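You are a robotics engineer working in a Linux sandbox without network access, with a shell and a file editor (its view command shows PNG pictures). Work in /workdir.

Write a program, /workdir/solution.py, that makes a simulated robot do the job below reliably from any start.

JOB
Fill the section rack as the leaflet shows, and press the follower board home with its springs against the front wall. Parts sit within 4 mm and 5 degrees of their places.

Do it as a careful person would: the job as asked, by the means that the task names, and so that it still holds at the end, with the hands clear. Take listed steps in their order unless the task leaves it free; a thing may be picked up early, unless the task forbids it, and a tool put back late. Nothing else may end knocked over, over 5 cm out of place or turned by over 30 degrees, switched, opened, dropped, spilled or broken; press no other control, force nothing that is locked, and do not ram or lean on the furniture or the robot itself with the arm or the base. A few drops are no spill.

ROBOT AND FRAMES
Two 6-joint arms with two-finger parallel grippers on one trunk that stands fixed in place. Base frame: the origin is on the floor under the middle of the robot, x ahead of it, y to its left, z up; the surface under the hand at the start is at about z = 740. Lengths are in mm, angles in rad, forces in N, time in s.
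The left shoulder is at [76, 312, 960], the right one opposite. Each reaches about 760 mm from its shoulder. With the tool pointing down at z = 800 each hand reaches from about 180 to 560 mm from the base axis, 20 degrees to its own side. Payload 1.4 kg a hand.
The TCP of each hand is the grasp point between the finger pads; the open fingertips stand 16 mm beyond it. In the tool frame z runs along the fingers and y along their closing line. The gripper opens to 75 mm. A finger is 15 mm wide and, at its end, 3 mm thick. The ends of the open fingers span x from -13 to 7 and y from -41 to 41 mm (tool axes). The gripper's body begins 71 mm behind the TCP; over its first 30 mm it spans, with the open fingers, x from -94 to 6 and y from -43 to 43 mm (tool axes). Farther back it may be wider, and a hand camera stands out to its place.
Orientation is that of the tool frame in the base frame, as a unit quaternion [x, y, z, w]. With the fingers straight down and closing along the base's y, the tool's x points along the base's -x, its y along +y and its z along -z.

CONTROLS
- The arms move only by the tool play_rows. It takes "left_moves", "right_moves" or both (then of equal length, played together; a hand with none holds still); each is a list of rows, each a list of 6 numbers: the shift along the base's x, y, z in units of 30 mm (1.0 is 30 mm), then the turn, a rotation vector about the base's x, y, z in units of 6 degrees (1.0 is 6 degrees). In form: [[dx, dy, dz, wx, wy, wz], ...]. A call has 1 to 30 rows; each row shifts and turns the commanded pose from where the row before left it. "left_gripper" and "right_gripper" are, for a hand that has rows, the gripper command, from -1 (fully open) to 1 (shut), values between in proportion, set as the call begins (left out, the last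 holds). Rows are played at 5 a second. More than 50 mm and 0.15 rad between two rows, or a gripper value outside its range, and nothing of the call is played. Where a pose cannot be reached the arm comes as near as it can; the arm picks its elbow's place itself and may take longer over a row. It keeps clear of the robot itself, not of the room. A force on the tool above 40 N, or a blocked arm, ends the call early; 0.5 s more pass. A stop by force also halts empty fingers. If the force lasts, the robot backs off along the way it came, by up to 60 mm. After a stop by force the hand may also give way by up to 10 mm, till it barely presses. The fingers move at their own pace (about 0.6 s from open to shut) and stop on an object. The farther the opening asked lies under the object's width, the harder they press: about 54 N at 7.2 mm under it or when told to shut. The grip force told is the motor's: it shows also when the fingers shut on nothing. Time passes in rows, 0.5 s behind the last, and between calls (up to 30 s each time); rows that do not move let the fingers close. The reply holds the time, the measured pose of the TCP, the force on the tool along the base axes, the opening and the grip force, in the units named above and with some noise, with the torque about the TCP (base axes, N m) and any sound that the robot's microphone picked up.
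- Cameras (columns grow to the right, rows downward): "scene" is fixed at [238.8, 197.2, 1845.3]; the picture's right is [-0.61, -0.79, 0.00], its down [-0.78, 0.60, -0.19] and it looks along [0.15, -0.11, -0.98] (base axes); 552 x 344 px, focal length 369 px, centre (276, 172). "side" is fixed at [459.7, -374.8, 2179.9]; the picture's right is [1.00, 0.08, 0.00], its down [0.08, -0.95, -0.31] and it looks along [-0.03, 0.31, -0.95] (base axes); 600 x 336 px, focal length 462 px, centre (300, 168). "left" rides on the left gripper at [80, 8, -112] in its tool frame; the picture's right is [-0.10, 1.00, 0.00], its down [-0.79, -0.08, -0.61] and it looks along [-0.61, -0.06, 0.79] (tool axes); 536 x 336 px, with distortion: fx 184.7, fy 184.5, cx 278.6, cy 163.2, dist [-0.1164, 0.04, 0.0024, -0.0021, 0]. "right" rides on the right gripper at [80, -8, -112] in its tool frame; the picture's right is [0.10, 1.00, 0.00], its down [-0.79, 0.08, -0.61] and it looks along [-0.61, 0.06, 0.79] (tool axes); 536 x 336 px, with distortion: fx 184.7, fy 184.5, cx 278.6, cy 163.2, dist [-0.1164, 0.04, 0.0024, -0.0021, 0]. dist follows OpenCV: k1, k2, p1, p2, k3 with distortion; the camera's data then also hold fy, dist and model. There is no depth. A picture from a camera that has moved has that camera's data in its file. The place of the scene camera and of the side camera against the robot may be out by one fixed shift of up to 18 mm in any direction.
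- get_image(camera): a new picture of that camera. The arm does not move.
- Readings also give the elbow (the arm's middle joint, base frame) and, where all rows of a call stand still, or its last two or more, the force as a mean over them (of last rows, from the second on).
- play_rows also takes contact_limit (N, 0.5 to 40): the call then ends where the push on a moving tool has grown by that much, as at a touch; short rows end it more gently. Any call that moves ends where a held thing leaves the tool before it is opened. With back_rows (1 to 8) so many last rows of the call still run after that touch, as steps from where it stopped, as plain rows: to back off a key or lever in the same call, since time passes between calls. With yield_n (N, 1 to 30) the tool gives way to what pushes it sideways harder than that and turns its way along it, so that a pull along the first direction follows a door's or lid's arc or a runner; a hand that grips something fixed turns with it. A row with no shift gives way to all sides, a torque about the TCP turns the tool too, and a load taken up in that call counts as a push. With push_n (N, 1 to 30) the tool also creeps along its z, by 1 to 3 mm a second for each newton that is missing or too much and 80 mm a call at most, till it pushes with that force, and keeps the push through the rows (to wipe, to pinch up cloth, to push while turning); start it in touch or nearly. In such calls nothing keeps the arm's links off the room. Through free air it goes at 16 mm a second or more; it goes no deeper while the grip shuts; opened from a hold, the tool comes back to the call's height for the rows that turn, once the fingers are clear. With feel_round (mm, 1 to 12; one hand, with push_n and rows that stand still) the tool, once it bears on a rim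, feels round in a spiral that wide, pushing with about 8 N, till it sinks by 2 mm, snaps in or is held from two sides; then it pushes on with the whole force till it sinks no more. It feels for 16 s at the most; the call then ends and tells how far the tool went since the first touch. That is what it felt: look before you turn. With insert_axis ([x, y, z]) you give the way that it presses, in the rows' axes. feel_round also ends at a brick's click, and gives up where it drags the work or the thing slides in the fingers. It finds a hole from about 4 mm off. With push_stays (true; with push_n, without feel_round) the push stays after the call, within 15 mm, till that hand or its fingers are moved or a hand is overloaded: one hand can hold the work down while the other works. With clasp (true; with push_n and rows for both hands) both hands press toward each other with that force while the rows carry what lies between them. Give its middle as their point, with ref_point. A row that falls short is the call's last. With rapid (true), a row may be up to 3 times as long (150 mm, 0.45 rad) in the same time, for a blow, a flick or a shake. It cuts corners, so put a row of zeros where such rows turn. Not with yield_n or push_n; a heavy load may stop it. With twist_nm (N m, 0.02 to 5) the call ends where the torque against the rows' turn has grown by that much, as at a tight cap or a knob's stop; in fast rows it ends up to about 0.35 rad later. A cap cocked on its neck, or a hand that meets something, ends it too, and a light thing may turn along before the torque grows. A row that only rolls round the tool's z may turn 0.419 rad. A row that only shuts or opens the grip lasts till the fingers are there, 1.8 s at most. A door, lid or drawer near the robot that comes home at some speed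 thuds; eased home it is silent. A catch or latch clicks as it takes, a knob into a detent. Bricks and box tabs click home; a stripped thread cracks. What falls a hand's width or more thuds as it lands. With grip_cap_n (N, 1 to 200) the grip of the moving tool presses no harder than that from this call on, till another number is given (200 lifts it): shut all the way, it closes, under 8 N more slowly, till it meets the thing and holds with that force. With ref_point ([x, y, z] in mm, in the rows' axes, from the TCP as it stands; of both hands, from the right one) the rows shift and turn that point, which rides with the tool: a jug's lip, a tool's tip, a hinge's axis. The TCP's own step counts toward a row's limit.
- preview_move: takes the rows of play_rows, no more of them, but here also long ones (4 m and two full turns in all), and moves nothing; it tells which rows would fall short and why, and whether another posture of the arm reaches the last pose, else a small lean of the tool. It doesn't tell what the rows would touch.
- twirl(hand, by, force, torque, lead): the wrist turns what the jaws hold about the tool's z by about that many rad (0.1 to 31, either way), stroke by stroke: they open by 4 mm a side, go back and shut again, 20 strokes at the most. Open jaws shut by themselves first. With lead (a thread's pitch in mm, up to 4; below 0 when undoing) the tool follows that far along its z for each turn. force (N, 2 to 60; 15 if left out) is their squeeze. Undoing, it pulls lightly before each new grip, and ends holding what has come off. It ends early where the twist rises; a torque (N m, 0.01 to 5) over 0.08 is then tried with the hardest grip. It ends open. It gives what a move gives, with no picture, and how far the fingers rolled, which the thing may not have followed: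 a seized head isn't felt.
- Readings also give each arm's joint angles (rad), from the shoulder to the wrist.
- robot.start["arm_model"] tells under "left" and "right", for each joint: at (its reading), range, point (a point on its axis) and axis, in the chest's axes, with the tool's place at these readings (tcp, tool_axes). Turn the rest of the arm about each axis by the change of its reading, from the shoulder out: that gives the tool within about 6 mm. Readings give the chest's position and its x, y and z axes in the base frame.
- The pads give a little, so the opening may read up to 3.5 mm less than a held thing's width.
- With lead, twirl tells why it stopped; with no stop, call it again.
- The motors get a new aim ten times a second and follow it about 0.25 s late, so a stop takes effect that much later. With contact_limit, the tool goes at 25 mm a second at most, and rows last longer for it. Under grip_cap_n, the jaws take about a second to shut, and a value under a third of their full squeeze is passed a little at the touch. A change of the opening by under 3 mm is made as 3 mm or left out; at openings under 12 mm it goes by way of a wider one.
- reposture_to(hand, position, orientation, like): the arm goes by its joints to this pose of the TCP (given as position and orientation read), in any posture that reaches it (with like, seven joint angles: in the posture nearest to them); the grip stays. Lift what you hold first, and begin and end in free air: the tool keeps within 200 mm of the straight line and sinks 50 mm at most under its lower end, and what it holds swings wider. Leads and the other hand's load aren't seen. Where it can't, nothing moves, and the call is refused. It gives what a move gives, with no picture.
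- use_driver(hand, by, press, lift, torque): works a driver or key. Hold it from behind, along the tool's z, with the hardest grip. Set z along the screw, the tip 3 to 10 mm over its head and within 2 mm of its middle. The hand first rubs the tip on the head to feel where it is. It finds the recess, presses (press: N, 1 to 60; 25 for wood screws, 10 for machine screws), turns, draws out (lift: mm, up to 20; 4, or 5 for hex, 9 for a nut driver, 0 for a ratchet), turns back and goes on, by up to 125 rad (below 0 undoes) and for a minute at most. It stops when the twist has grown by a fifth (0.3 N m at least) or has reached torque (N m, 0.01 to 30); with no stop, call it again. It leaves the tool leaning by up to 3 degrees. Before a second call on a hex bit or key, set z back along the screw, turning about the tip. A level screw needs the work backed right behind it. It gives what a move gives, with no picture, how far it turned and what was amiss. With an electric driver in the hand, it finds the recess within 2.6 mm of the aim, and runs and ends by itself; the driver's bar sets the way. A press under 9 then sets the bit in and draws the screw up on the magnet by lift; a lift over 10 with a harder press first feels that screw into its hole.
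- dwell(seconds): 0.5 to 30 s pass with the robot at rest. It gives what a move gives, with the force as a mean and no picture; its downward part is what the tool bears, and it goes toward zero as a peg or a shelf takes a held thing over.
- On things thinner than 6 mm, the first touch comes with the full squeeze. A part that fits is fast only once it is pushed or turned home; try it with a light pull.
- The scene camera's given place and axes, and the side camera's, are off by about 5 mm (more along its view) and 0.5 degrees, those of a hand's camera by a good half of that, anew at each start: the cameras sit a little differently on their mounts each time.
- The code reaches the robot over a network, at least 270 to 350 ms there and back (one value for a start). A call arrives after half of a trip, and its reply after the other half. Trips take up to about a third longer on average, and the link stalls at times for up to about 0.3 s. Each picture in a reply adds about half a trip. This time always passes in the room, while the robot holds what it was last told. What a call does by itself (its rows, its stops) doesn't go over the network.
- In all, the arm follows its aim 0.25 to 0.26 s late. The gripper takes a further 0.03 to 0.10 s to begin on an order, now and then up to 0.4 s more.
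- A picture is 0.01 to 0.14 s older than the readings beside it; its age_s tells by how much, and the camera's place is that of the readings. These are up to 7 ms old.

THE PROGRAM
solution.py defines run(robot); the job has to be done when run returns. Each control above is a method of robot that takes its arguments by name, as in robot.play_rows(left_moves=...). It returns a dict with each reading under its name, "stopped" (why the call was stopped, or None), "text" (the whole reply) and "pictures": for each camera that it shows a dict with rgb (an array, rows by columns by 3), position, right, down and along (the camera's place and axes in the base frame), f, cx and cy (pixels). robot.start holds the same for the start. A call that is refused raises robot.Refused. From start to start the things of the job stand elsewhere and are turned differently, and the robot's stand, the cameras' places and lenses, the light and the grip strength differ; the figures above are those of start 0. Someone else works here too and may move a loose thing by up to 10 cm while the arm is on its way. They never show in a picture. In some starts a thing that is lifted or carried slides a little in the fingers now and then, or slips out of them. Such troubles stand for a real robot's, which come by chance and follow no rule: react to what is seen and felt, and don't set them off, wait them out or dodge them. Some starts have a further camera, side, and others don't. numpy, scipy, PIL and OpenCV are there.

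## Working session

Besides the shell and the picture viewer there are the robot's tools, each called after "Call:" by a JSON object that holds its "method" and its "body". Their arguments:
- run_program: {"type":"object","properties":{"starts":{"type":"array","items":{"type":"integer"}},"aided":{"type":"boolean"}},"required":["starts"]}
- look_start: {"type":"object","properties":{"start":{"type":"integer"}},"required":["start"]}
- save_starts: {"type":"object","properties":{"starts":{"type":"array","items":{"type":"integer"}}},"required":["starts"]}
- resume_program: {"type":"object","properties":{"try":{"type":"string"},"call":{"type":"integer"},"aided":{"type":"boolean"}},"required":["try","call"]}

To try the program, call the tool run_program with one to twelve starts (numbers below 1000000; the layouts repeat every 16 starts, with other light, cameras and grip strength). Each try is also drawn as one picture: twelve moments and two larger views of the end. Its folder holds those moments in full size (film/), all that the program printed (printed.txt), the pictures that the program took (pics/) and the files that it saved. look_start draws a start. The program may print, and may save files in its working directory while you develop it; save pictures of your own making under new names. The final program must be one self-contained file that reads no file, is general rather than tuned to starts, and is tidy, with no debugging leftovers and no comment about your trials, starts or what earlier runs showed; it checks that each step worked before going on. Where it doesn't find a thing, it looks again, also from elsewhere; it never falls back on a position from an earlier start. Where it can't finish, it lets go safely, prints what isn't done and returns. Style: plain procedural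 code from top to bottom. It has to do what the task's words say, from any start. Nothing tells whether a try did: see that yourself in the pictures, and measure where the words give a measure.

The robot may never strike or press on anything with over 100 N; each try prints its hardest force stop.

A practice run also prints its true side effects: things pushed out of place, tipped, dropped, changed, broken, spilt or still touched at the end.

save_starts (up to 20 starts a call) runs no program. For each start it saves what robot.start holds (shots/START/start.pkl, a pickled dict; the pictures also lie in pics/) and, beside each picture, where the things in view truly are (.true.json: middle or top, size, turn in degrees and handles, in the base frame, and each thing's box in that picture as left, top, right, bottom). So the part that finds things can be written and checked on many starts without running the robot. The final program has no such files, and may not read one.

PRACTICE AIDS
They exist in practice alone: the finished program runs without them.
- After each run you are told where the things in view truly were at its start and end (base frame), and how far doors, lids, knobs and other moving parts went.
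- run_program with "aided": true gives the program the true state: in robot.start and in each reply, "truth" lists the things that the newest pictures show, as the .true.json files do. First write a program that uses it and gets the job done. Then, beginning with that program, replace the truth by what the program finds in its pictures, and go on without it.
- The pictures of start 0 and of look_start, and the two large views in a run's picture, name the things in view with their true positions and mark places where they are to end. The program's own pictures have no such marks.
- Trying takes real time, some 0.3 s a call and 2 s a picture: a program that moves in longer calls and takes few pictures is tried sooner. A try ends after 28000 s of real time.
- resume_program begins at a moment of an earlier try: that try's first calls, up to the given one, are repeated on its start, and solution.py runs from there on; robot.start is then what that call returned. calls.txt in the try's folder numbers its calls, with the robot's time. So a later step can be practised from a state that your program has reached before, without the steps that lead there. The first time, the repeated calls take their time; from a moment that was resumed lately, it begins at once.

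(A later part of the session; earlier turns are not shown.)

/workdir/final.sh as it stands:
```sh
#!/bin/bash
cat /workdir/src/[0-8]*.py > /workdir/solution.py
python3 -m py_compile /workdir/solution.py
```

```bash
cd /workdir && cat src/35_search.py src/50_paths.py
```

```text
# ---------------------------------------------------------------- finding things

CELL = 2.0
AREA = np.stack(np.meshgrid(np.arange(100, 868, CELL), np.arange(-640, 640, CELL)), -1)
COUNT = {'separator': 3, 'section': 8, 'follower': 1}
APART = {'rack': (0, 0), 'separator': (123, 11), 'follower': (118, 15), 'section': (54, 24), 'tipped section': (54, 24)}
MIDDLE = shift(z=HEIGHT['section'] / 2)
COMB = grid(-39, 39, 0, 0, -39, 39, 26)


def edges_in(image, faint):
    """A picture's edges as numbers under 1 with the doubled direction of their slope as phase."""
    step = ((cv2.Sobel(image, -1, 1, 0) + 1j * cv2.Sobel(image, -1, 0, 1)) ** 2).sum(-1)
    return step / (np.abs(step) + faint ** 2)


def likeness(W, views, kind, poses, mm=1.2):
    """How well the edges of a thing at each of many poses lie on those of the views, blurred by so much."""
    points, along, total = SHAPES[kind]['points'][::2], SHAPES[kind]['along'][::2], 0
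    for view in views:
        M = inverse(eye_of(W, view)) @ poses
        X = apply(M, points).reshape(-1, 3)
        uv, D = project(view, X)
        way = np.einsum('nij,nj->ni', D, (along @ M[:, :3, :3].swapaxes(1, 2)).reshape(-1, 3)) @ [1, 1j]
        blur = mm * view['focal'][0] / np.linalg.norm(X[::50], axis=1).mean()
        edges = gaussian_filter(edges_in(view['image'], 45), blur) * view['free']
        match = -(pixels_at(edges, uv) * np.conj(way / (np.abs(way) + 0.1)) ** 2).real * (X[:, 2] > 20)
        total = total + match.reshape(len(poses), -1).mean(1)
    return total


def apart(kind, poses, M):
    """How far the corners of a thing at each of the poses are from where they are at M."""
    x, y = HALF[kind]
    corners = [(x, y, 0), (-x, -y, 0), (x, -y, HEIGHT[kind]), (-x, y, HEIGHT[kind])]
    return np.linalg.norm(apply(poses, corners) - apply(M, corners), axis=-1).max(-1)


def likeliest(W, views, kind, poses):
    """The numbers of up to three poses that match the views best and differ from each other."""
    scores, found = likeness(W, views, kind, poses), []
    least = 0.85 * scores.max()
    while len(found) < 3 and scores.max() > least:
        found.append(scores.argmax())
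        scores[apart(kind, poses, poses[found[-1]]) < 7] = -np.inf
    return found


def edge_map(W, views, kind):
    """Edges at the height of a thing's top, summed over views, with their doubled direction as phase.

    A separator's top is a thin light line."""
    points = np.c_[AREA.reshape(-1, 2), np.full(AREA.size // 2, FOOT[kind] + HEIGHT[kind])]
    edges, cover = 0, 0
    for view in views:
        X = apply(inverse(eye_of(W, view)), points)
        uv = project(view, X)[0]
        sharp = np.clip((620 - np.linalg.norm(X, axis=1)) / 200, 0, 1) * (X[:, 2] > 20) * is_free(view, uv)
        uv, sharp = uv.reshape(AREA.shape).astype(np.float32), sharp.reshape(AREA.shape[:2])
        image = cv2.remap(view['image'], uv[..., 0], uv[..., 1], cv2.INTER_LINEAR)
        found = edges_in(image, 90)
        if kind == 'separator':
            red, line = image[..., 0], 0
            for way in np.exp(1j * np.arange(8) * np.pi / 8):
                sides = [cv2.warpAffine(red, np.c_[np.eye(2), [d * way.real, d * way.imag]], red.shape[::-1]) for d in (-2, 2)]
                line = line + np.maximum(red - np.maximum(*sides), 0) * way ** 2
            found = 0.5 * found + line / (np.abs(line) + 12)
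        edges, cover = edges + sharp * found, cover + sharp
    return edges / (cover + 1)


def footprint(kind, M, margin):
    """The cells of the search area that a thing covers."""
    return (np.abs((AREA - M[:2, 3]) @ M[:2, :2]) < np.add(HALF[kind], margin)).all(-1)


def candidates(W, views, kind, count, blur=0.5):
    """The (score, pose) where the top of a further standing thing best matches the views."""
    edges = gaussian_filter(edge_map(W, views, kind), blur).astype(np.complex64)
    for thing in W['things']:
        edges[footprint(thing['kind'], pose_of(W, thing), 4)] = 0
    shape = sampled(kind, CELL)
    top = (shape['style'] == TOP) & (shape['points'][:, 2] == HEIGHT[kind])
    points, along = shape['points'][top], shape['along'][top]
    weight = np.ones(len(points)) / len(points)
    if kind == 'separator':
        # a mere line must end where the board does
        beyond = np.array([(s * x, 0, 0) for s in (-1, 1) for x in np.arange(120, 160, CELL)])
        points, along = np.r_[points, beyond], np.r_[along, 0 * beyond + [1, 0, 0]]
        weight = np.r_[weight, np.full(len(beyond), -0.7 / len(beyond))]
    edges, best, yaws = fft2(edges), np.zeros(edges.shape), np.zeros(edges.shape)
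    for yaw in np.arange(0, 90 if kind == 'rack' else 180, 4 if 'section' in kind else 1.5):
        cells, way = np.round(apply(turn(z=yaw), points) / CELL).astype(int), apply(turn(z=yaw), along)
        template = np.zeros(edges.shape, np.complex64)
        np.add.at(template, (cells[:, 1], cells[:, 0]), -weight * (way[:, 0] + 1j * way[:, 1]) ** 2)
        score = ifft2(edges * np.conj(fft2(template))).real
        best, yaws = np.maximum(best, score), np.where(score > best, yaw, yaws)
    found = []
    for _ in range(count):
        at = np.unravel_index(best.argmax(), best.shape)
        found.append((best[at], shift(*AREA[at], FOOT[kind]) @ turn(z=yaws[at])))
        best[footprint(kind, found[-1][1], APART[kind])] = 0
    return found


def trial_fit(W, views, kind, M, spread):
    """The pose, count of edge points and share of matched ones that views give a further thing at about M."""
    trial = fork(W)
    thing = add_thing(trial, kind, M, spread)
    dx, _, seen = fit(trial, views, [thing], np.zeros(len(trial['cov'])), (8, 5, 3, 2.5, 2))
    return M @ twist(dx[thing['at']]), *seen[0]


def best_guess(W, views, guesses):
    """The (kind, pose, share) of that guess whose edges match the views best. A tipped section needs a clear lead."""
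    results = []
    for kind, M in guesses:
        _, count, share = trial_fit(W, views, kind, M, standing(kind, 1, 0.3) * (1 if kind == 'rack' else 3))
        results.append((merit([(count, share)]) * (0.8 if kind == 'tipped section' else 1), kind, M, share))
    return max(results, key=lambda result: result[0])[1:]


def find_rack(W, views):
    """Find the rack with cameras that are still far off, and calibrate them on it."""
    seeds = []
    for view in views:
        for _, M in candidates(W, [view], 'rack', 2, 2.0):
            for angle in (0, 90):
                trial = fork(W)
                rack = add_thing(trial, 'rack', M @ turn(z=angle), standing('rack', 40, 5))
                seeds.append((update(trial, [view], [rack]), view, trial))
    _, first, trial = max(seeds, key=lambda seed: seed[0])
    rack, shown = rack_of(trial), set()
    rest = [view for view in views if view is not first]
    rest.sort(key=lambda view: (view['hand'] != first['hand'], -len(edge_points(trial, view, [rack], 0 * trial['cov'][0])[0])))
    for view in rest:
        if update(trial, [view], [rack], 6 if view['hand'] in shown else 24) > 100:
            shown.add(view['hand'])
    if len(shown) < 2:
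        return False
    # only the slots tell the rack's front from its back
    M = best_guess(dict(trial, things=[]), views, [('rack', rack['pose'] @ turn(z=angle)) for angle in (0, 180)])[1]
    put_at(trial, rack, M, standing('rack', 1, 0.3))
    W.update(trial)
    return True


def shown_in(W, views, things):
    """Take views one by one into the estimate, and tell which things any of them shows well."""
    shown = []
    for view in views:
        update(W, [view], things, 2)
        shown += [t for t in things if is_seen(t, 0.6) and t not in shown]
    return shown


def find_rack_again(W, views):
    """Look for the rack at its last place and then all over the table. It may have parts in it."""
    rack = rack_of(W)
    for M in [rack['pose']] + [M for _, M in candidates(dict(W, things=[]), views, 'rack', 3, 1.5)]:
        trial = fork(W)
        M = M @ turn(z=90 * round(yaw_of(inverse(M) @ rack['pose']) / 90))
        moved_to(trial, rack_of(trial), M, standing('rack', 4, 2))
        dx, _, seen = fit(trial, views, [rack_of(trial)], np.zeros(len(W['cov'])), (10, 7, 5, 3, 2.5, 2))
        if seen[0][1] > 0.55:
            moved_to(W, rack, M @ twist(dx[rack['at']]), standing('rack', 2, 1))
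            return True
    return False


def boxes_of(things):
    return [(SHAPES[t['kind']]['boxes'], t['pose']) for t in things]


def spring_sign(W, views, M):
    """How clearly the views show two dark springs on the -y face of a follower at M; below 0 on a plain face."""
    springs = apply(M, [(x, -13, z) for x in (-66, 66) for z in (55, 65, 75)])
    board = apply(M, [(x, -5.5, z) for x in (-25, 25) for z in (55, 65, 75)])
    ratios = []
    for view in views:
        eye = eye_of(W, view)
        if apply(inverse(M), [eye[:3, 3]])[0, 1] < -60:
            red, shown = [], True
            for points in (springs, board):
                X = apply(inverse(eye), points)
                uv = project(view, X)[0].astype(np.float32)
                red.append(cv2.remap(view['image'], uv[None, :, 0], uv[None, :, 1], cv2.INTER_LINEAR)[0, :, 0])
                shown = shown & (X[:, 2] > 20) & is_free(view, uv) & ~is_hidden(points, eye[:3, 3], boxes_of(W['things']))
            ratios += list((red[0] / (red[1] + 1))[shown])
    return 0.8 - np.median(ratios) if len(ratios) > 3 else 0.0


def guesses_for(W, views, kind, M):
    """The (kind, pose) that a part may have whose top has been found; the top alone doesn't tell how it is turned."""
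    if kind == 'follower':
        return [(kind, max(M, M @ turn(z=180), key=lambda N: spring_sign(W, views, N)))]
    return [('section', M), ('tipped section', M)]


def missing(W, kind):
    part = kind.split()[-1]
    return COUNT[part] - sum(t['kind'].endswith(part) for t in W['things'])


def parts_of(W, views, kind):
    """The (kind, pose) of further standing parts. Their other edges must bear their tops out, unless they are thin."""
    for score, M in candidates(W, views, kind, missing(W, kind) + 3):
        if kind == 'separator':
            yield from [(kind, M)] * int(score > 0.29)
        elif gap(M[None, :3, 3], 'rack', rack_of(W)['pose']) > 15:
            found, M, share = best_guess(W, views, guesses_for(W, views, kind, M))
            yield from [(found, M)] * int(score + share > 0.86)


def comb_at(W, view, points):
    """How much a view shows the yellow of a comb at points."""
    X = apply(inverse(eye_of(W, view)), points)
    uv = project(view, X)[0]
    red, green, blue = np.log(pixels_at(view['image'], uv) + 5).T
    return np.clip((1.5 * green - blue - 0.5 * red - 0.17) / 0.1, 0, 1) * (red > green) * (X[:, 2] > 20) * is_free(view, uv)


def comb_spots(W, views, count):
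    """Points over the table where the views agree best on a comb that is none of the loose parts'."""
    points, votes, spots = grid(150, 750, -640, 640, TABLE + 24, TABLE + 180, 14), 0, []
    for view in views:
        yellow = comb_at(W, view, points)
        yellow[yellow > 0] *= ~is_hidden(points[yellow > 0], eye_of(W, view)[:3, 3], boxes_of(loose(W)), np.inf)
        votes = votes + yellow
    for _ in range(count):
        spots.append(points[votes.argmax()])
        votes[np.linalg.norm(points - spots[-1], axis=1) < 75] = 0
    return spots


def comb_likeness(W, views, middles):
    """How well the views show a comb at each of many poses, where its own frame and other things let them."""
    points, total = apply(middles, COMB).reshape(-1, 3), 0
    for view in views:
        eye = eye_of(W, view)[:3, 3]
        ray = (eye - middles[:, None, :3, 3]) @ middles[:, :3, :3] - COMB
        framed = np.abs(COMB + ray * 24 / np.abs(ray[..., 1:2])).max(-1).ravel() < 51
        yellow = comb_at(W, view, points)
        total = total + np.where(framed, yellow - 0.3, -0.3 * yellow) * ~is_hidden(points, eye, boxes_of(W['things']))
    return total.reshape(len(middles), -1).mean(1)


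def scattered(W, poses, count, mm, degrees):
    """So many poses in all, drawn at random around the given ones."""
    moves = W['random'].normal(size=(count, 6)) * spread_of(mm, mm, mm, degrees, degrees, degrees)
    M = about(0, moves[:, 3]) @ about(1, moves[:, 4]) @ about(2, moves[:, 5])
    M[:, :3, 3] = moves[:, :3]
    return np.resize(poses, M.shape) @ M


def tumbled(W, views, spot):
    """The pose of a section near a spot, turned any way, that matches the nearest views best."""
    views = [view for view in views if is_free(view, project(view, apply(inverse(eye_of(W, view)), [spot]))[0])]
    views = sorted(views, key=lambda view: np.linalg.norm(eye_of(W, view)[:3, 3] - spot))[:10]
    W = dict(W, things=[t for t in W['things'] if gap([spot], t['kind'], t['pose']) < 110])
    middles = scattered(W, shift(*spot), 8000, 25, 180)
    middles = middles[np.argsort(comb_likeness(W, views, middles))[-40:]]
    for size in (1, 0.8, 0.6, 0.45, 0.3, 0.2):
        middles = np.r_[middles, scattered(W, middles, 500, 8 * size, 12 * size)]
        edges = likeness(W, views, 'leaning section', middles @ inverse(MIDDLE), 5 * size)
        middles = middles[np.argsort(comb_likeness(W, views, middles) + 2 * edges)[-12:]]
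    return middles[-1] @ inverse(MIDDLE)


def as_it_rests(M):
    """The (kind, pose) of a fallen section at M whose own z is most nearly up."""
    flips = [MIDDLE @ turn(x, y) @ inverse(MIDDLE) for x, y in product((0, 180), repeat=2)]
    return max(((kind, M @ flip @ inverse(LIES[kind][0])) for kind in LIES for flip in flips), key=lambda rest: rest[1][2, 2])


def find_fallen(W, views):
    """Look for a section that lies or leans somewhere, be it on the rack or in it. Returns whether one is found."""
    known, spread, found = [middle_of(t['kind'], t['pose']) for t in W['things']], spread_of(3, 3, 3, 3, 3, 2), []
    seeds = [tumbled(W, views, spot) for spot in comb_spots(W, views, 3)]
    # in a cell of the rack only its top shows
    seeds += [shift(z=RACK_FLOOR) @ M for _, M in candidates(dict(W, things=W['things'][1:]), views, 'section', 3)]
    for M, angle in product(seeds, (0, 90)):
        M = M @ MIDDLE @ turn(y=angle) @ inverse(MIDDLE)
        for _ in range(2):
            M, count, share = trial_fit(W, views, 'leaning section', M, spread)
        if share > 0.56 and count > 250 and np.linalg.norm(known[1:] - middle_of('section', M), axis=1).min() > 22:
            found.append((share, M))
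    if found:
        shown_in(W, views, [add_thing(W, *as_it_rests(max(found, key=lambda result: result[0])[1]), spread)])
    return bool(found)


def find_parts(W, views):
    """Find anew all parts that aren't at their places. Returns whether none is missing."""
    forget(W, loose(W))
    for kind in ('section', 'follower', 'separator', 'tipped section'):
        found = list(islice(parts_of(W, views, kind), missing(W, kind)))
        things = [add_thing(W, kind, M, standing(kind, 4, 2)) for kind, M in found]
        if things and kind != 'separator':
            shown_in(W, views, things)
    while missing(W, 'section') and find_fallen(W, views):
        pass
    return not any(missing(W, kind) for kind in COUNT)


# ---------------------------------------------------------------- ways through the air

CEILING = TABLE + RACK_HEIGHT
MARGIN = np.radians(2.5)


def carried_points(W, hand):
    thing = held_by(W, hand)
    load = [apply(thing['pose'], thing_points(thing['kind']))] if thing else []
    return np.concatenate([hand_points(W['opening'][hand])] + load)


def joint_steps(a, b, step=0.07):
    n = int(np.abs((b - a) * [1, 1, 0.8, 0.6, 0.6, 0.5]).max() / step) + 1
    return a + (b - a) * np.arange(1, n + 1)[:, None] / n


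def raised(W, hand, q, points, height):
    """The same arm with its shoulder raised until all points are above a height."""
    q = q.copy()
    for _ in range(8):
        short = height - apply(true_tool(hand, W['cal'][hand], q), points)[..., 2].min(-1)
        q[..., 1] -= np.maximum(short, 0) / 500
    return q


def way_up(W, hand, start, height):
    """Motor angles that lift the hand's or its load's lowest point straight up, leaning outward where the wrist needs it."""
    points, M = carried_points(W, hand), start
    low = apply(M, points)
    low = low[low[:, 2] < low[:, 2].min() + 8].mean(0)
    out = np.r_[low[:2] - shoulder(hand)[:2], 0]
    axis = np.cross(out / np.linalg.norm(out), [0, 0, 1])
    path, lean = [joints_for(hand, W['cal'][hand], start)], 0.0
    while apply(M, points)[:, 2].min() < height:
        for lean in np.arange(lean, 40):
            M = shift(*low + [0, 0, 12 * len(path)]) @ turn(*axis * lean) @ shift(*-low) @ start
            q = joints_for(hand, W['cal'][hand], M)
            if slack(q) > min(MARGIN, slack(path[0])):
                break
        else:
            break
        path.append(q)
    return path


def is_in_reach(W, hand, M):
    q = joints_for(hand, W['cal'][hand], M)
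    return slack(q) > 0 and body_room(hand, q) > -5


def ceiling_for(W, hand, M):
    """How high things reach on a hand's way to M. A lost section may lie on the rack.

    The other hand's load counts where the way begins or ends at it."""
    things, load = loose(W), held_by(W, other(hand))
    if load and gap(np.array([tool_of(W, hand), M])[:, :3, 3], load['kind'], pose_of(W, load)) < 60:
        things.append(load)
    tops = [apply(pose_of(W, t), thing_points(t['kind']))[:, 2].max() for t in things]
    return max([CEILING + 65 * (missing(W, 'section') > 0)] + tops)


def travel(W, hand, M, floor=TABLE):
    """Take the hand, with what it holds, over everything on the table and down to M, but not below a floor."""
    need(is_in_reach(W, hand, M), f'a pose is out of the {hand} arm\'s reach')
    points, ceiling = carried_points(W, hand), ceiling_for(W, hand, M)
    goal = raised(W, hand, joints_for(hand, W['cal'][hand], M), points, floor)
    path = way_up(W, hand, tool_of(W, hand), ceiling + 12)[1:]
    start = path[-1] if path else W['joints'][hand]
    over = raised(W, hand, np.r_[[start], joint_steps(start, goal)], points, ceiling + 32)
    path += list(joint_steps(start, over[0], 0.04)) + list(over) + [over[-1]] + list(joint_steps(over[-1], goal, 0.025))
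    follow(W, hand, np.array(path))


def aim(W, hand, eye, target):
    """The tool's pose that has its camera at the eye and the target in the free part of the picture."""
    d = np.subtract(target, eye)
    M = turn(z=np.degrees(np.arctan2(d[1], d[0]))) @ turn(y=20 - np.degrees(np.arctan2(np.hypot(d[0], d[1]), -d[2]))) @ DOWN
    return shift(*(eye - apply(M, [W['mount'][hand][:3, 3]])[0])) @ M


def parking(W, hand, aside=380):
    return aim(W, hand, (220, aside * SIDE[hand], 1100), (420, (aside + 20) * SIDE[hand], 800))


def park(W, hand):
    travel(W, hand, parking(W, hand), CEILING + 32)


def watch(W, hand, busy):
    """Take the idle hand to where its camera shows the rack from the side, or further out, clear of the other hand's poses."""
    if held_by(W, hand):
        return park(W, hand)
    middle = apply(rack_of(W)['pose'], [(0, 0, 130)])[0]
    room = cKDTree(apply(np.array(busy), carried_points(W, other(hand))).reshape(-1, 3))
    goals = [aim(W, hand, (max(middle[0] - 200, 190), middle[1] + aside * SIDE[hand], 1060), middle)
             for aside in (220, 260, 300, 350, 400, 460)] + [parking(W, hand, aside) for aside in (380, 470, 560)]
    goals = [M for M in goals if is_in_reach(W, hand, M)]
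    goal = max(goals, key=lambda M: min(90, room.query(apply(M, hand_points(75)))[0].min()))
    if error_to(W, hand, goal) > 20:
        travel(W, hand, goal, CEILING + 32)
        set_grip(W, hand, 75)
```

View /workdir/runs/076_start272/film.png

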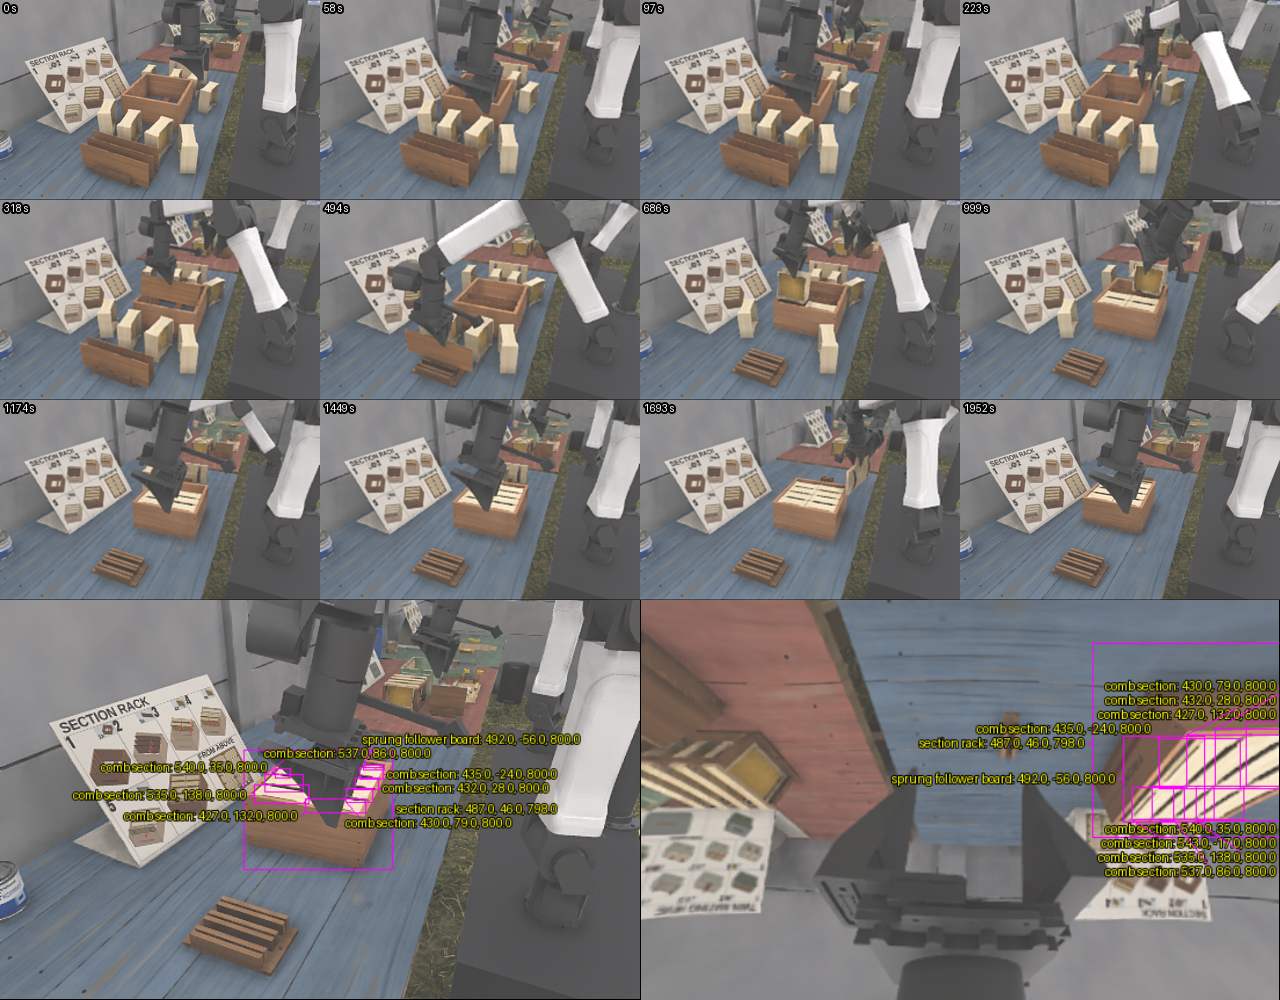

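```bash
cd /workdir && ./final.sh && cmp solution.py solution_v15.py && echo same; grep -n -E "open\(|pickle|say\(|truth|import " solution.py; wc -l solution.py
```

```text
same
6:from itertools import islice, product
8:import cv2
9:import numpy as np
10:from scipy.fft import fft2, ifft2
11:from scipy.ndimage import gaussian_filter
12:from scipy.spatial import cKDTree
13:from scipy.spatial.transform import Rotation
2256 solution.py
```

Call:
{"method": "run_program", "body": {"starts": [284,285,286,287,288,289,290,291,292,293,294,295], "aided": false}}

```text
start 284: the program ran to its end; ended at 1582 s after 648 calls; force stops 0; side effects: none; picture: runs/077_start284/film.png
truly, at the start (base frame, mm): section rack middle [495.0, -64.0, 798.0], turned -86.0 degrees; separator middle [525.0, 339.0, 792.0], turned 0.0 degrees; separator middle [525.0, 306.0, 792.0], turned 0.0 degrees; separator middle [525.0, 271.0, 792.0], turned 0.0 degrees; comb section middle [624.0, 190.0, 794.0], turned -103.0 degrees; comb section middle [639.0, -283.0, 794.0], turned -81.0 degrees; comb section middle [538.0, 138.0, 794.0], turned -77.0 degrees; comb section middle [549.0, -303.0, 794.0], turned -106.0 degrees; comb section middle [449.0, 151.0, 794.0], turned -99.0 degrees; comb section middle [447.0, -270.0, 794.0], turned -95.0 degrees; comb section middle [333.0, 171.0, 794.0], turned -74.0 degrees; comb section middle [313.0, -241.0, 794.0], turned -86.0 degrees; sprung follower board middle [525.0, -404.0, 802.0], turned -180.0 degrees
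truly, at the end (base frame, mm): section rack middle [478.0, -63.0, 798.0], turned -87.0 degrees; separator middle [489.0, -63.0, 800.0], turned -87.0 degrees; separator middle [438.0, -65.0, 800.0], turned -87.0 degrees; separator middle [541.0, -60.0, 800.0], turned -87.0 degrees; comb section middle [408.0, -12.0, 800.0], turned -87.0 degrees; comb section middle [414.0, -120.0, 800.0], turned 93.0 degrees; comb section middle [466.0, -118.0, 800.0], turned -87.0 degrees; comb section middle [519.0, -116.0, 800.0], turned -87.0 degrees; comb section middle [460.0, -9.0, 800.0], turned 93.0 degrees; comb section middle [570.0, -113.0, 800.0], turned -87.0 degrees; comb section middle [513.0, -7.0, 800.0], turned -87.0 degrees; comb section middle [564.0, -3.0, 800.0], turned 93.0 degrees; sprung follower board middle [376.0, -69.0, 800.0], turned -87.0 degrees

start 285: the program ran to its end; ended at 1377 s after 591 calls; force stops 0; side effects: none; picture: runs/077_start285/film.png
truly, at the start (base frame, mm): section rack middle [431.0, 11.0, 798.0], turned -87.0 degrees; separator middle [425.0, 389.0, 792.0], turned 0.0 degrees; separator middle [425.0, 356.0, 792.0], turned 0.0 degrees; separator middle [425.0, 321.0, 792.0], turned 0.0 degrees; comb section middle [521.0, 237.0, 794.0], turned -88.0 degrees; comb section middle [506.0, -247.0, 794.0], turned -99.0 degrees; comb section middle [436.0, 223.0, 794.0], turned -97.0 degrees; comb section middle [420.0, -251.0, 794.0], turned -93.0 degrees; comb section middle [346.0, 226.0, 794.0], turned -88.0 degrees; comb section middle [334.0, -218.0, 794.0], turned -90.0 degrees; comb section middle [268.0, 237.0, 794.0], turned -89.0 degrees; comb section middle [245.0, -208.0, 794.0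], turned -82.0 degrees; sprung follower board middle [425.0, -354.0, 802.0], turned -180.0 degrees
truly, at the end (base frame, mm): section rack middle [409.0, -5.0, 798.0], turned -88.0 degrees; separator middle [369.0, -5.0, 800.0], turned -88.0 degrees; separator middle [472.0, -3.0, 800.0], turned -88.0 degrees; separator middle [420.0, -4.0, 800.0], turned -88.0 degrees; comb section middle [393.0, 50.0, 800.0], turned 92.0 degrees; comb section middle [344.0, -62.0, 800.0], turned -88.0 degrees; comb section middle [496.0, 53.0, 800.0], turned 92.0 degrees; comb section middle [500.0, -56.0, 800.0], turned 92.0 degrees; comb section middle [445.0, 52.0, 800.0], turned 92.0 degrees; comb section middle [449.0, -57.0, 800.0], turned -88.0 degrees; comb section middle [341.0, 48.0, 800.0], turned 92.0 degrees; comb section middle [396.0, -59.0, 800.0], turned 92.0 degrees; sprung follower board middle [307.0, -8.0, 800.0], turned -88.0 degrees

start 286: the program ran to its end; ended at 1372 s after 577 calls; force stops 0; side effects: none; picture: runs/077_start286/film.png
truly, at the start (base frame, mm): section rack middle [400.0, -49.0, 798.0], turned -92.0 degrees; separator middle [425.0, 339.0, 792.0], turned 0.0 degrees; separator middle [425.0, 306.0, 792.0], turned 0.0 degrees; separator middle [425.0, 271.0, 792.0], turned 0.0 degrees; comb section middle [505.0, 185.0, 794.0], turned -96.0 degrees; comb section middle [517.0, -300.0, 794.0], turned -90.0 degrees; comb section middle [429.0, 167.0, 794.0], turned -94.0 degrees; comb section middle [439.0, -274.0, 794.0], turned -79.0 degrees; comb section middle [350.0, 168.0, 794.0], turned -82.0 degrees; comb section middle [355.0, -303.0, 794.0], turned -86.0 degrees; comb section middle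 [233.0, 193.0, 794.0], turned -93.0 degrees; comb section middle [241.0, -267.0, 794.0], turned -98.0 degrees; sprung follower board middle [425.0, -404.0, 802.0], turned -180.0 degrees
truly, at the end (base frame, mm): section rack middle [400.0, -49.0, 798.0], turned -92.0 degrees; separator middle [463.0, -51.0, 800.0], turned -92.0 degrees; separator middle [411.0, -49.0, 800.0], turned -92.0 degrees; separator middle [360.0, -48.0, 800.0], turned -92.0 degrees; comb section middle [332.0, -100.0, 800.0], turned 88.0 degrees; comb section middle [438.0, 4.0, 800.0], turned -92.0 degrees; comb section middle [336.0, 8.0, 800.0], turned 88.0 degrees; comb section middle [487.0, -106.0, 800.0], turned -92.0 degrees; comb section middle [490.0, 3.0, 800.0], turned -92.0 degrees; comb section middle [435.0, -105.0, 800.0], turned 88.0 degrees; comb section middle [387.0, 6.0, 800.0], turned -91.0 degrees; comb section middle [383.0, -103.0, 800.0], turned -92.0 degrees; sprung follower board middle [298.0, -46.0, 800.0], turned -92.0 degrees

start 287: the program ran to its end; ended at 1648 s after 708 calls; force stops 0; side effects: none; picture: runs/077_start287/film.png
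truly, at the start (base frame, mm): section rack middle [485.0, 102.0, 798.0], turned -94.0 degrees; separator middle [525.0, 489.0, 792.0], turned 0.0 degrees; separator middle [525.0, 456.0, 792.0], turned 0.0 degrees; separator middle [525.0, 421.0, 792.0], turned 0.0 degrees; comb section middle [685.0, 230.0, 794.0], turned -89.0 degrees; comb section middle [675.0, -135.0, 794.0], turned -89.0 degrees; comb section middle [539.0, 304.0, 794.0], turned -94.0 degrees; comb section middle [584.0, -130.0, 794.0], turned -87.0 degrees; comb section middle [463.0, 326.0, 794.0], turned -86.0 degrees; comb section middle [456.0, -106.0, 794.0], turned -90.0 degrees; comb section middle [351.0, 328.0, 794.0], turned -90.0 degrees; comb section middle [360.0, -145.0, 794.0], turned -121.0 degrees; sprung follower board middle [525.0, -254.0, 802.0], turned -180.0 degrees; divider middle [405.0, -798.0, 800.0], turned 0.0 degrees
truly, at the end (base frame, mm): section rack middle [468.0, 102.0, 798.0], turned -93.0 degrees; separator middle [428.0, 104.0, 800.0], turned -93.0 degrees; separator middle [479.0, 100.0, 800.0], turned -93.0 degrees; separator middle [530.0, 98.0, 800.0], turned -93.0 degrees; comb section middle [456.0, 156.0, 800.0], turned 87.0 degrees; comb section middle [405.0, 159.0, 800.0], turned 87.0 degrees; comb section middle [509.0, 154.0, 800.0], turned -93.0 degrees; comb section middle [399.0, 50.0, 800.0], turned -93.0 degrees; comb section middle [559.0, 152.0, 800.0], turned 87.0 degrees; comb section middle [450.0, 48.0, 800.0], turned -93.0 degrees; comb section middle [553.0, 42.0, 800.0], turned 87.0 degrees; comb section middle [502.0, 45.0, 800.0], turned -93.0 degrees; sprung follower board middle [366.0, 107.0, 800.0], turned -93.0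 degrees

start 288: the program ran to its end; ended at 1730 s after 726 calls; force stops 0; side effects: none; picture: runs/077_start288/film.png
truly, at the start (base frame, mm): section rack middle [501.0, 31.0, 798.0], turned 3.0 degrees; separator middle [475.0, 439.0, 792.0], turned 0.0 degrees; separator middle [475.0, 406.0, 792.0], turned 0.0 degrees; separator middle [475.0, 371.0, 792.0], turned 0.0 degrees; comb section middle [625.0, 242.0, 794.0], turned -67.0 degrees; comb section middle [648.0, -176.0, 794.0], turned -82.0 degrees; comb section middle [508.0, 280.0, 794.0], turned -81.0 degrees; comb section middle [498.0, -173.0, 794.0], turned -80.0 degrees; comb section middle [396.0, 282.0, 794.0], turned -97.0 degrees; comb section middle [403.0, -178.0, 794.0], turned -89.0 degrees; comb section middle [299.0, 291.0, 794.0], turned -68.0 degrees; comb section middle [306.0, -75.0, 794.0], turned -100.0 degrees; sprung follower board middle [475.0, -304.0, 802.0], turned -180.0 degrees
truly, at the end (base frame, mm): section rack middle [484.0, 37.0, 798.0], turned 1.0 degrees; separator middle [483.0, 48.0, 800.0], turned 1.0 degrees; separator middle [484.0, -3.0, 800.0], turned 1.0 degrees; separator middle [482.0, 100.0, 800.0], turned 1.0 degrees; comb section middle [537.0, 23.0, 800.0], turned 1.0 degrees; comb section middle [538.0, -28.0, 800.0], turned -179.0 degrees; comb section middle [535.0, 127.0, 800.0], turned -179.0 degrees; comb section middle [430.0, -30.0, 800.0], turned -179.0 degrees; comb section middle [427.0, 125.0, 800.0], turned -179.0 degrees; comb section middle [429.0, 21.0, 800.0], turned -179.0 degrees; comb section middle [428.0, 73.0, 800.0], turned -179.0 degrees; comb section middle [536.0, 75.0, 800.0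], turned 1.0 degrees; sprung follower board middle [486.0, -65.0, 800.0], turned 1.0 degrees

start 289: the program ran to its end; ended at 1580 s after 652 calls; force stops 0; side effects: none; picture: runs/077_start289/film.png
truly, at the start (base frame, mm): section rack middle [486.0, 77.0, 798.0], turned -90.0 degrees; separator middle [475.0, 489.0, 792.0], turned 0.0 degrees; separator middle [475.0, 456.0, 792.0], turned 0.0 degrees; separator middle [475.0, 421.0, 792.0], turned 0.0 degrees; comb section middle [561.0, 332.0, 794.0], turned -93.0 degrees; comb section middle [580.0, -123.0, 794.0], turned -92.0 degrees; comb section middle [476.0, 334.0, 794.0], turned -82.0 degrees; comb section middle [487.0, -129.0, 794.0], turned -88.0 degrees; comb section middle [398.0, 310.0, 794.0], turned -86.0 degrees; comb section middle [402.0, -158.0, 794.0], turned -102.0 degrees; comb section middle [329.0, 268.0, 794.0], turned -91.0 degrees; comb section middle [298.0, -12.0, 794.0], turned -75.0 degrees; sprung follower board middle [475.0, -254.0, 802.0], turned -180.0 degrees; divider middle [355.0, -798.0, 800.0], turned 0.0 degrees
truly, at the end (base frame, mm): section rack middle [401.0, 68.0, 798.0], turned -89.0 degrees; separator middle [412.0, 67.0, 800.0], turned -89.0 degrees; separator middle [464.0, 68.0, 800.0], turned -89.0 degrees; separator middle [361.0, 67.0, 800.0], turned -89.0 degrees; comb section middle [439.0, 13.0, 800.0], turned -89.0 degrees; comb section middle [334.0, 121.0, 800.0], turned -89.0 degrees; comb section middle [438.0, 123.0, 800.0], turned 91.0 degrees; comb section middle [387.0, 13.0, 800.0], turned -90.0 degrees; comb section middle [489.0, 123.0, 800.0], turned 91.0 degrees; comb section middle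 [334.0, 12.0, 800.0], turned -89.0 degrees; comb section middle [490.0, 15.0, 800.0], turned 91.0 degrees; comb section middle [386.0, 122.0, 800.0], turned -89.0 degrees; sprung follower board middle [299.0, 66.0, 800.0], turned -89.0 degrees
Taking a fresh look, since the rack is not where it should be.

start 290: the program ran to its end; ended at 1399 s after 589 calls; force stops 0; side effects: none; picture: runs/077_start290/film.png
truly, at the start (base frame, mm): section rack middle [481.0, 37.0, 798.0], turned -99.0 degrees; separator middle [475.0, 439.0, 792.0], turned 0.0 degrees; separator middle [475.0, 406.0, 792.0], turned 0.0 degrees; separator middle [475.0, 371.0, 792.0], turned 0.0 degrees; comb section middle [603.0, 273.0, 794.0], turned -66.0 degrees; comb section middle [621.0, -177.0, 794.0], turned -118.0 degrees; comb section middle [497.0, 266.0, 794.0], turned -93.0 degrees; comb section middle [517.0, -205.0, 794.0], turned -86.0 degrees; comb section middle [397.0, 265.0, 794.0], turned -80.0 degrees; comb section middle [443.0, -215.0, 794.0], turned -95.0 degrees; comb section middle [306.0, 277.0, 794.0], turned -79.0 degrees; comb section middle [303.0, -190.0, 794.0], turned -70.0 degrees; sprung follower board middle [475.0, -304.0, 802.0], turned -180.0 degrees
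truly, at the end (base frame, mm): section rack middle [474.0, 29.0, 798.0], turned -98.0 degrees; separator middle [434.0, 34.0, 800.0], turned -98.0 degrees; separator middle [485.0, 27.0, 800.0], turned -98.0 degrees; separator middle [536.0, 20.0, 800.0], turned -98.0 degrees; comb section middle [416.0, 93.0, 800.0], turned -98.0 degrees; comb section middle [401.0, -15.0, 800.0], turned -98.0 degrees; comb section middle [519.0, 78.0, 800.0], turned 82.0 degrees; comb section middle [452.0, -23.0, 800.0], turned 82.0 degrees; comb section middle [570.0, 71.0, 800.0], turned 82.0 degrees; comb section middle [555.0, -37.0, 800.0], turned -98.0 degrees; comb section middle [467.0, 85.0, 800.0], turned 82.0 degrees; comb section middle [504.0, -30.0, 800.0], turned 82.0 degrees; sprung follower board middle [373.0, 44.0, 800.0], turned -98.0 degrees

start 291: the program ran to its end; ended at 1364 s after 569 calls; force stops 0; side effects: none; picture: runs/077_start291/film.png
truly, at the start (base frame, mm): section rack middle [448.0, -11.0, 798.0], turned -81.0 degrees; separator middle [425.0, 389.0, 792.0], turned 0.0 degrees; separator middle [425.0, 356.0, 792.0], turned 0.0 degrees; separator middle [425.0, 321.0, 792.0], turned 0.0 degrees; comb section middle [570.0, 219.0, 794.0], turned -69.0 degrees; comb section middle [578.0, -240.0, 794.0], turned -91.0 degrees; comb section middle [429.0, 204.0, 794.0], turned -81.0 degrees; comb section middle [455.0, -238.0, 794.0], turned -77.0 degrees; comb section middle [352.0, 227.0, 794.0], turned -92.0 degrees; comb section middle [353.0, -228.0, 794.0], turned -86.0 degrees; comb section middle [237.0, 223.0, 794.0], turned -80.0 degrees; comb section middle [254.0, -197.0, 794.0], turned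 176.0 degrees; sprung follower board middle [425.0, -354.0, 802.0], turned -180.0 degrees
truly, at the end (base frame, mm): section rack middle [348.0, -21.0, 798.0], turned -81.0 degrees; separator middle [360.0, -20.0, 800.0], turned -81.0 degrees; separator middle [410.0, -11.0, 800.0], turned -81.0 degrees; separator middle [309.0, -28.0, 800.0], turned -81.0 degrees; comb section middle [343.0, -78.0, 800.0], turned -81.0 degrees; comb section middle [377.0, 39.0, 800.0], turned -81.0 degrees; comb section middle [326.0, 31.0, 800.0], turned -81.0 degrees; comb section middle [444.0, -61.0, 800.0], turned 99.0 degrees; comb section middle [427.0, 46.0, 800.0], turned -81.0 degrees; comb section middle [394.0, -70.0, 800.0], turned 99.0 degrees; comb section middle [275.0, 22.0, 800.0], turned -81.0 degrees; comb section middle [293.0, -85.0, 800.0], turned -81.0 degrees; sprung follower board middle [248.0, -38.0, 800.0], turned -81.0 degrees
Taking a fresh look, since the rack is not where it should be.

start 292: the program ran to its end; ended at 1446 s after 598 calls; force stops 0; side effects: none; picture: runs/077_start292/film.png
truly, at the start (base frame, mm): section rack middle [440.0, 129.0, 798.0], turned -89.0 degrees; separator middle [425.0, 539.0, 792.0], turned 0.0 degrees; separator middle [425.0, 506.0, 792.0], turned 0.0 degrees; separator middle [425.0, 471.0, 792.0], turned 0.0 degrees; comb section middle [542.0, 344.0, 794.0], turned 153.0 degrees; comb section middle [539.0, -92.0, 794.0], turned -103.0 degrees; comb section middle [429.0, 326.0, 794.0], turned -104.0 degrees; comb section middle [448.0, -79.0, 794.0], turned -90.0 degrees; comb section middle [346.0, 341.0, 794.0], turned -82.0 degrees; comb section middle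 [349.0, -112.0, 794.0], turned 108.0 degrees; comb section middle [240.0, 387.0, 794.0], turned -97.0 degrees; comb section middle [240.0, -99.0, 794.0], turned -120.0 degrees; sprung follower board middle [425.0, -204.0, 802.0], turned -180.0 degrees
truly, at the end (base frame, mm): section rack middle [424.0, 132.0, 798.0], turned -88.0 degrees; separator middle [487.0, 133.0, 800.0], turned -88.0 degrees; separator middle [384.0, 131.0, 800.0], turned -88.0 degrees; separator middle [435.0, 132.0, 800.0], turned -88.0 degrees; comb section middle [463.0, 79.0, 800.0], turned 92.0 degrees; comb section middle [356.0, 184.0, 800.0], turned -88.0 degrees; comb section middle [511.0, 190.0, 800.0], turned 92.0 degrees; comb section middle [359.0, 75.0, 800.0], turned -88.0 degrees; comb section middle [514.0, 81.0, 800.0], turned 92.0 degrees; comb section middle [410.0, 78.0, 800.0], turned 91.0 degrees; comb section middle [460.0, 188.0, 800.0], turned 92.0 degrees; comb section middle [408.0, 187.0, 800.0], turned -88.0 degrees; sprung follower board middle [322.0, 129.0, 800.0], turned -88.0 degrees; divider middle [305.0, -748.0, 800.0], turned 0.0 degrees; mini frame middle [480.0, -743.0, 799.0], turned 0.0 degrees

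start 293: the program ran to its end; ended at 1419 s after 607 calls; force stops 0; side effects: none; picture: runs/077_start293/film.png
truly, at the start (base frame, mm): section rack middle [360.0, 40.0, 798.0], turned -90.0 degrees; separator middle [375.0, 439.0, 792.0], turned 0.0 degrees; separator middle [375.0, 406.0, 792.0], turned 0.0 degrees; separator middle [375.0, 371.0, 792.0], turned 0.0 degrees; comb section middle [463.0, 286.0, 794.0], turned -93.0 degrees; comb section middle [491.0, -180.0, 794.0], turned 84.0 degrees; comb section middle [379.0, 270.0, 794.0], turned -76.0 degrees; comb section middle [394.0, -193.0, 794.0], turned -81.0 degrees; comb section middle [292.0, 239.0, 794.0], turned -96.0 degrees; comb section middle [305.0, -166.0, 794.0], turned -90.0 degrees; comb section middle [195.0, 262.0, 794.0], turned -81.0 degrees; comb section middle [231.0, -137.0, 796.0], turned -39.0 degrees; sprung follower board middle [375.0, -304.0, 802.0], turned 180.0 degrees; leaflet middle [641.0, 161.0, 873.0], turned -98.0 degrees
truly, at the end (base frame, mm): section rack middle [360.0, 40.0, 798.0], turned -90.0 degrees; separator middle [423.0, 39.0, 800.0], turned -90.0 degrees; separator middle [372.0, 41.0, 800.0], turned -90.0 degrees; separator middle [320.0, 39.0, 800.0], turned -90.0 degrees; comb section middle [448.0, -14.0, 800.0], turned 90.0 degrees; comb section middle [346.0, -15.0, 800.0], turned 90.0 degrees; comb section middle [448.0, 95.0, 800.0], turned -90.0 degrees; comb section middle [398.0, -14.0, 800.0], turned 90.0 degrees; comb section middle [398.0, 94.0, 800.0], turned 90.0 degrees; comb section middle [295.0, -15.0, 800.0], turned -90.0 degrees; comb section middle [295.0, 95.0, 800.0], turned 90.0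 degrees; comb section middle [346.0, 94.0, 800.0], turned -90.0 degrees; sprung follower board middle [258.0, 40.0, 800.0], turned -90.0 degrees; leaflet middle [641.0, 161.0, 873.0], turned -98.0 degrees

start 294: the program ran to its end; ended at 1362 s after 562 calls; force stops 0; side effects: none; picture: runs/077_start294/film.png
truly, at the start (base frame, mm): section rack middle [401.0, 150.0, 798.0], turned -86.0 degrees; separator middle [425.0, 539.0, 792.0], turned 0.0 degrees; separator middle [425.0, 506.0, 792.0], turned 0.0 degrees; separator middle [425.0, 471.0, 792.0], turned 0.0 degrees; comb section middle [543.0, 362.0, 794.0], turned -117.0 degrees; comb section middle [551.0, -55.0, 794.0], turned 156.0 degrees; comb section middle [426.0, 354.0, 794.0], turned -92.0 degrees; comb section middle [433.0, -85.0, 794.0], turned -86.0 degrees; comb section middle [343.0, 356.0, 794.0], turned -84.0 degrees; comb section middle [340.0, -98.0, 794.0], turned -83.0 degrees; comb section middle [250.0, 402.0, 794.0], turned -91.0 degrees; comb section middle [246.0, -93.0, 794.0], turned -95.0 degrees; sprung follower board middle [425.0, -204.0, 802.0], turned -180.0 degrees; divider middle [305.0, -748.0, 800.0], turned 0.0 degrees; mini frame middle [480.0, -743.0, 799.0], turned 0.0 degrees
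truly, at the end (base frame, mm): section rack middle [401.0, 150.0, 798.0], turned -86.0 degrees; separator middle [463.0, 154.0, 800.0], turned -86.0 degrees; separator middle [361.0, 148.0, 800.0], turned -86.0 degrees; separator middle [412.0, 150.0, 800.0], turned 94.0 degrees; comb section middle [389.0, 96.0, 800.0], turned 94.0 degrees; comb section middle [331.0, 199.0, 800.0], turned -86.0 degrees; comb section middle [485.0, 211.0, 800.0], turned 94.0 degrees; comb section middle [338.0, 91.0, 800.0], turned -86.0 degrees; comb section middle [492.0, 101.0, 800.0], turned 94.0 degrees; comb section middle [441.0, 98.0, 800.0], turned -86.0 degrees; comb section middle [434.0, 207.0, 800.0], turned 94.0 degrees; comb section middle [383.0, 204.0, 800.0], turned -86.0 degrees; sprung follower board middle [299.0, 144.0, 800.0], turned -86.0 degrees; divider middle [305.0, -748.0, 800.0], turned 0.0 degrees; mini frame middle [480.0, -743.0, 799.0], turned 0.0 degrees

start 295: the program ran to its end; ended at 1593 s after 670 calls; force stops 0; side effects: none; picture: runs/077_start295/film.png
truly, at the start (base frame, mm): section rack middle [451.0, 54.0, 798.0], turned -93.0 degrees; separator middle [425.0, 439.0, 792.0], turned 0.0 degrees; separator middle [425.0, 406.0, 792.0], turned 0.0 degrees; separator middle [425.0, 371.0, 792.0], turned 0.0 degrees; comb section middle [500.0, 265.0, 794.0], turned -90.0 degrees; comb section middle [576.0, -165.0, 794.0], turned -76.0 degrees; comb section middle [433.0, 280.0, 794.0], turned -91.0 degrees; comb section middle [442.0, -201.0, 794.0], turned -73.0 degrees; comb section middle [342.0, 266.0, 794.0], turned -85.0 degrees; comb section middle [347.0, -158.0, 794.0], turned -84.0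 degrees; comb section middle [233.0, 233.0, 794.0], turned -76.0 degrees; comb section middle [232.0, -74.0, 794.0], turned -86.0 degrees; sprung follower board middle [425.0, -304.0, 802.0], turned -180.0 degrees
truly, at the end (base frame, mm): section rack middle [508.0, 54.0, 798.0], turned -94.0 degrees; separator middle [468.0, 57.0, 800.0], turned -94.0 degrees; separator middle [571.0, 51.0, 800.0], turned -94.0 degrees; separator middle [519.0, 52.0, 800.0], turned -94.0 degrees; comb section middle [542.0, -2.0, 800.0], turned -94.0 degrees; comb section middle [445.0, 112.0, 800.0], turned -94.0 degrees; comb section middle [600.0, 103.0, 800.0], turned 86.0 degrees; comb section middle [437.0, 4.0, 800.0], turned 86.0 degrees; comb section middle [549.0, 106.0, 800.0], turned 86.0 degrees; comb section middle [593.0, -6.0, 800.0], turned -94.0 degrees; comb section middle [497.0, 110.0, 800.0], turned 86.0 degrees; comb section middle [490.0, 0.0, 800.0], turned -94.0 degrees; sprung follower board middle [406.0, 61.0, 800.0], turned -94.0 degrees
Taking a fresh look, since the rack is not where it should be.
```

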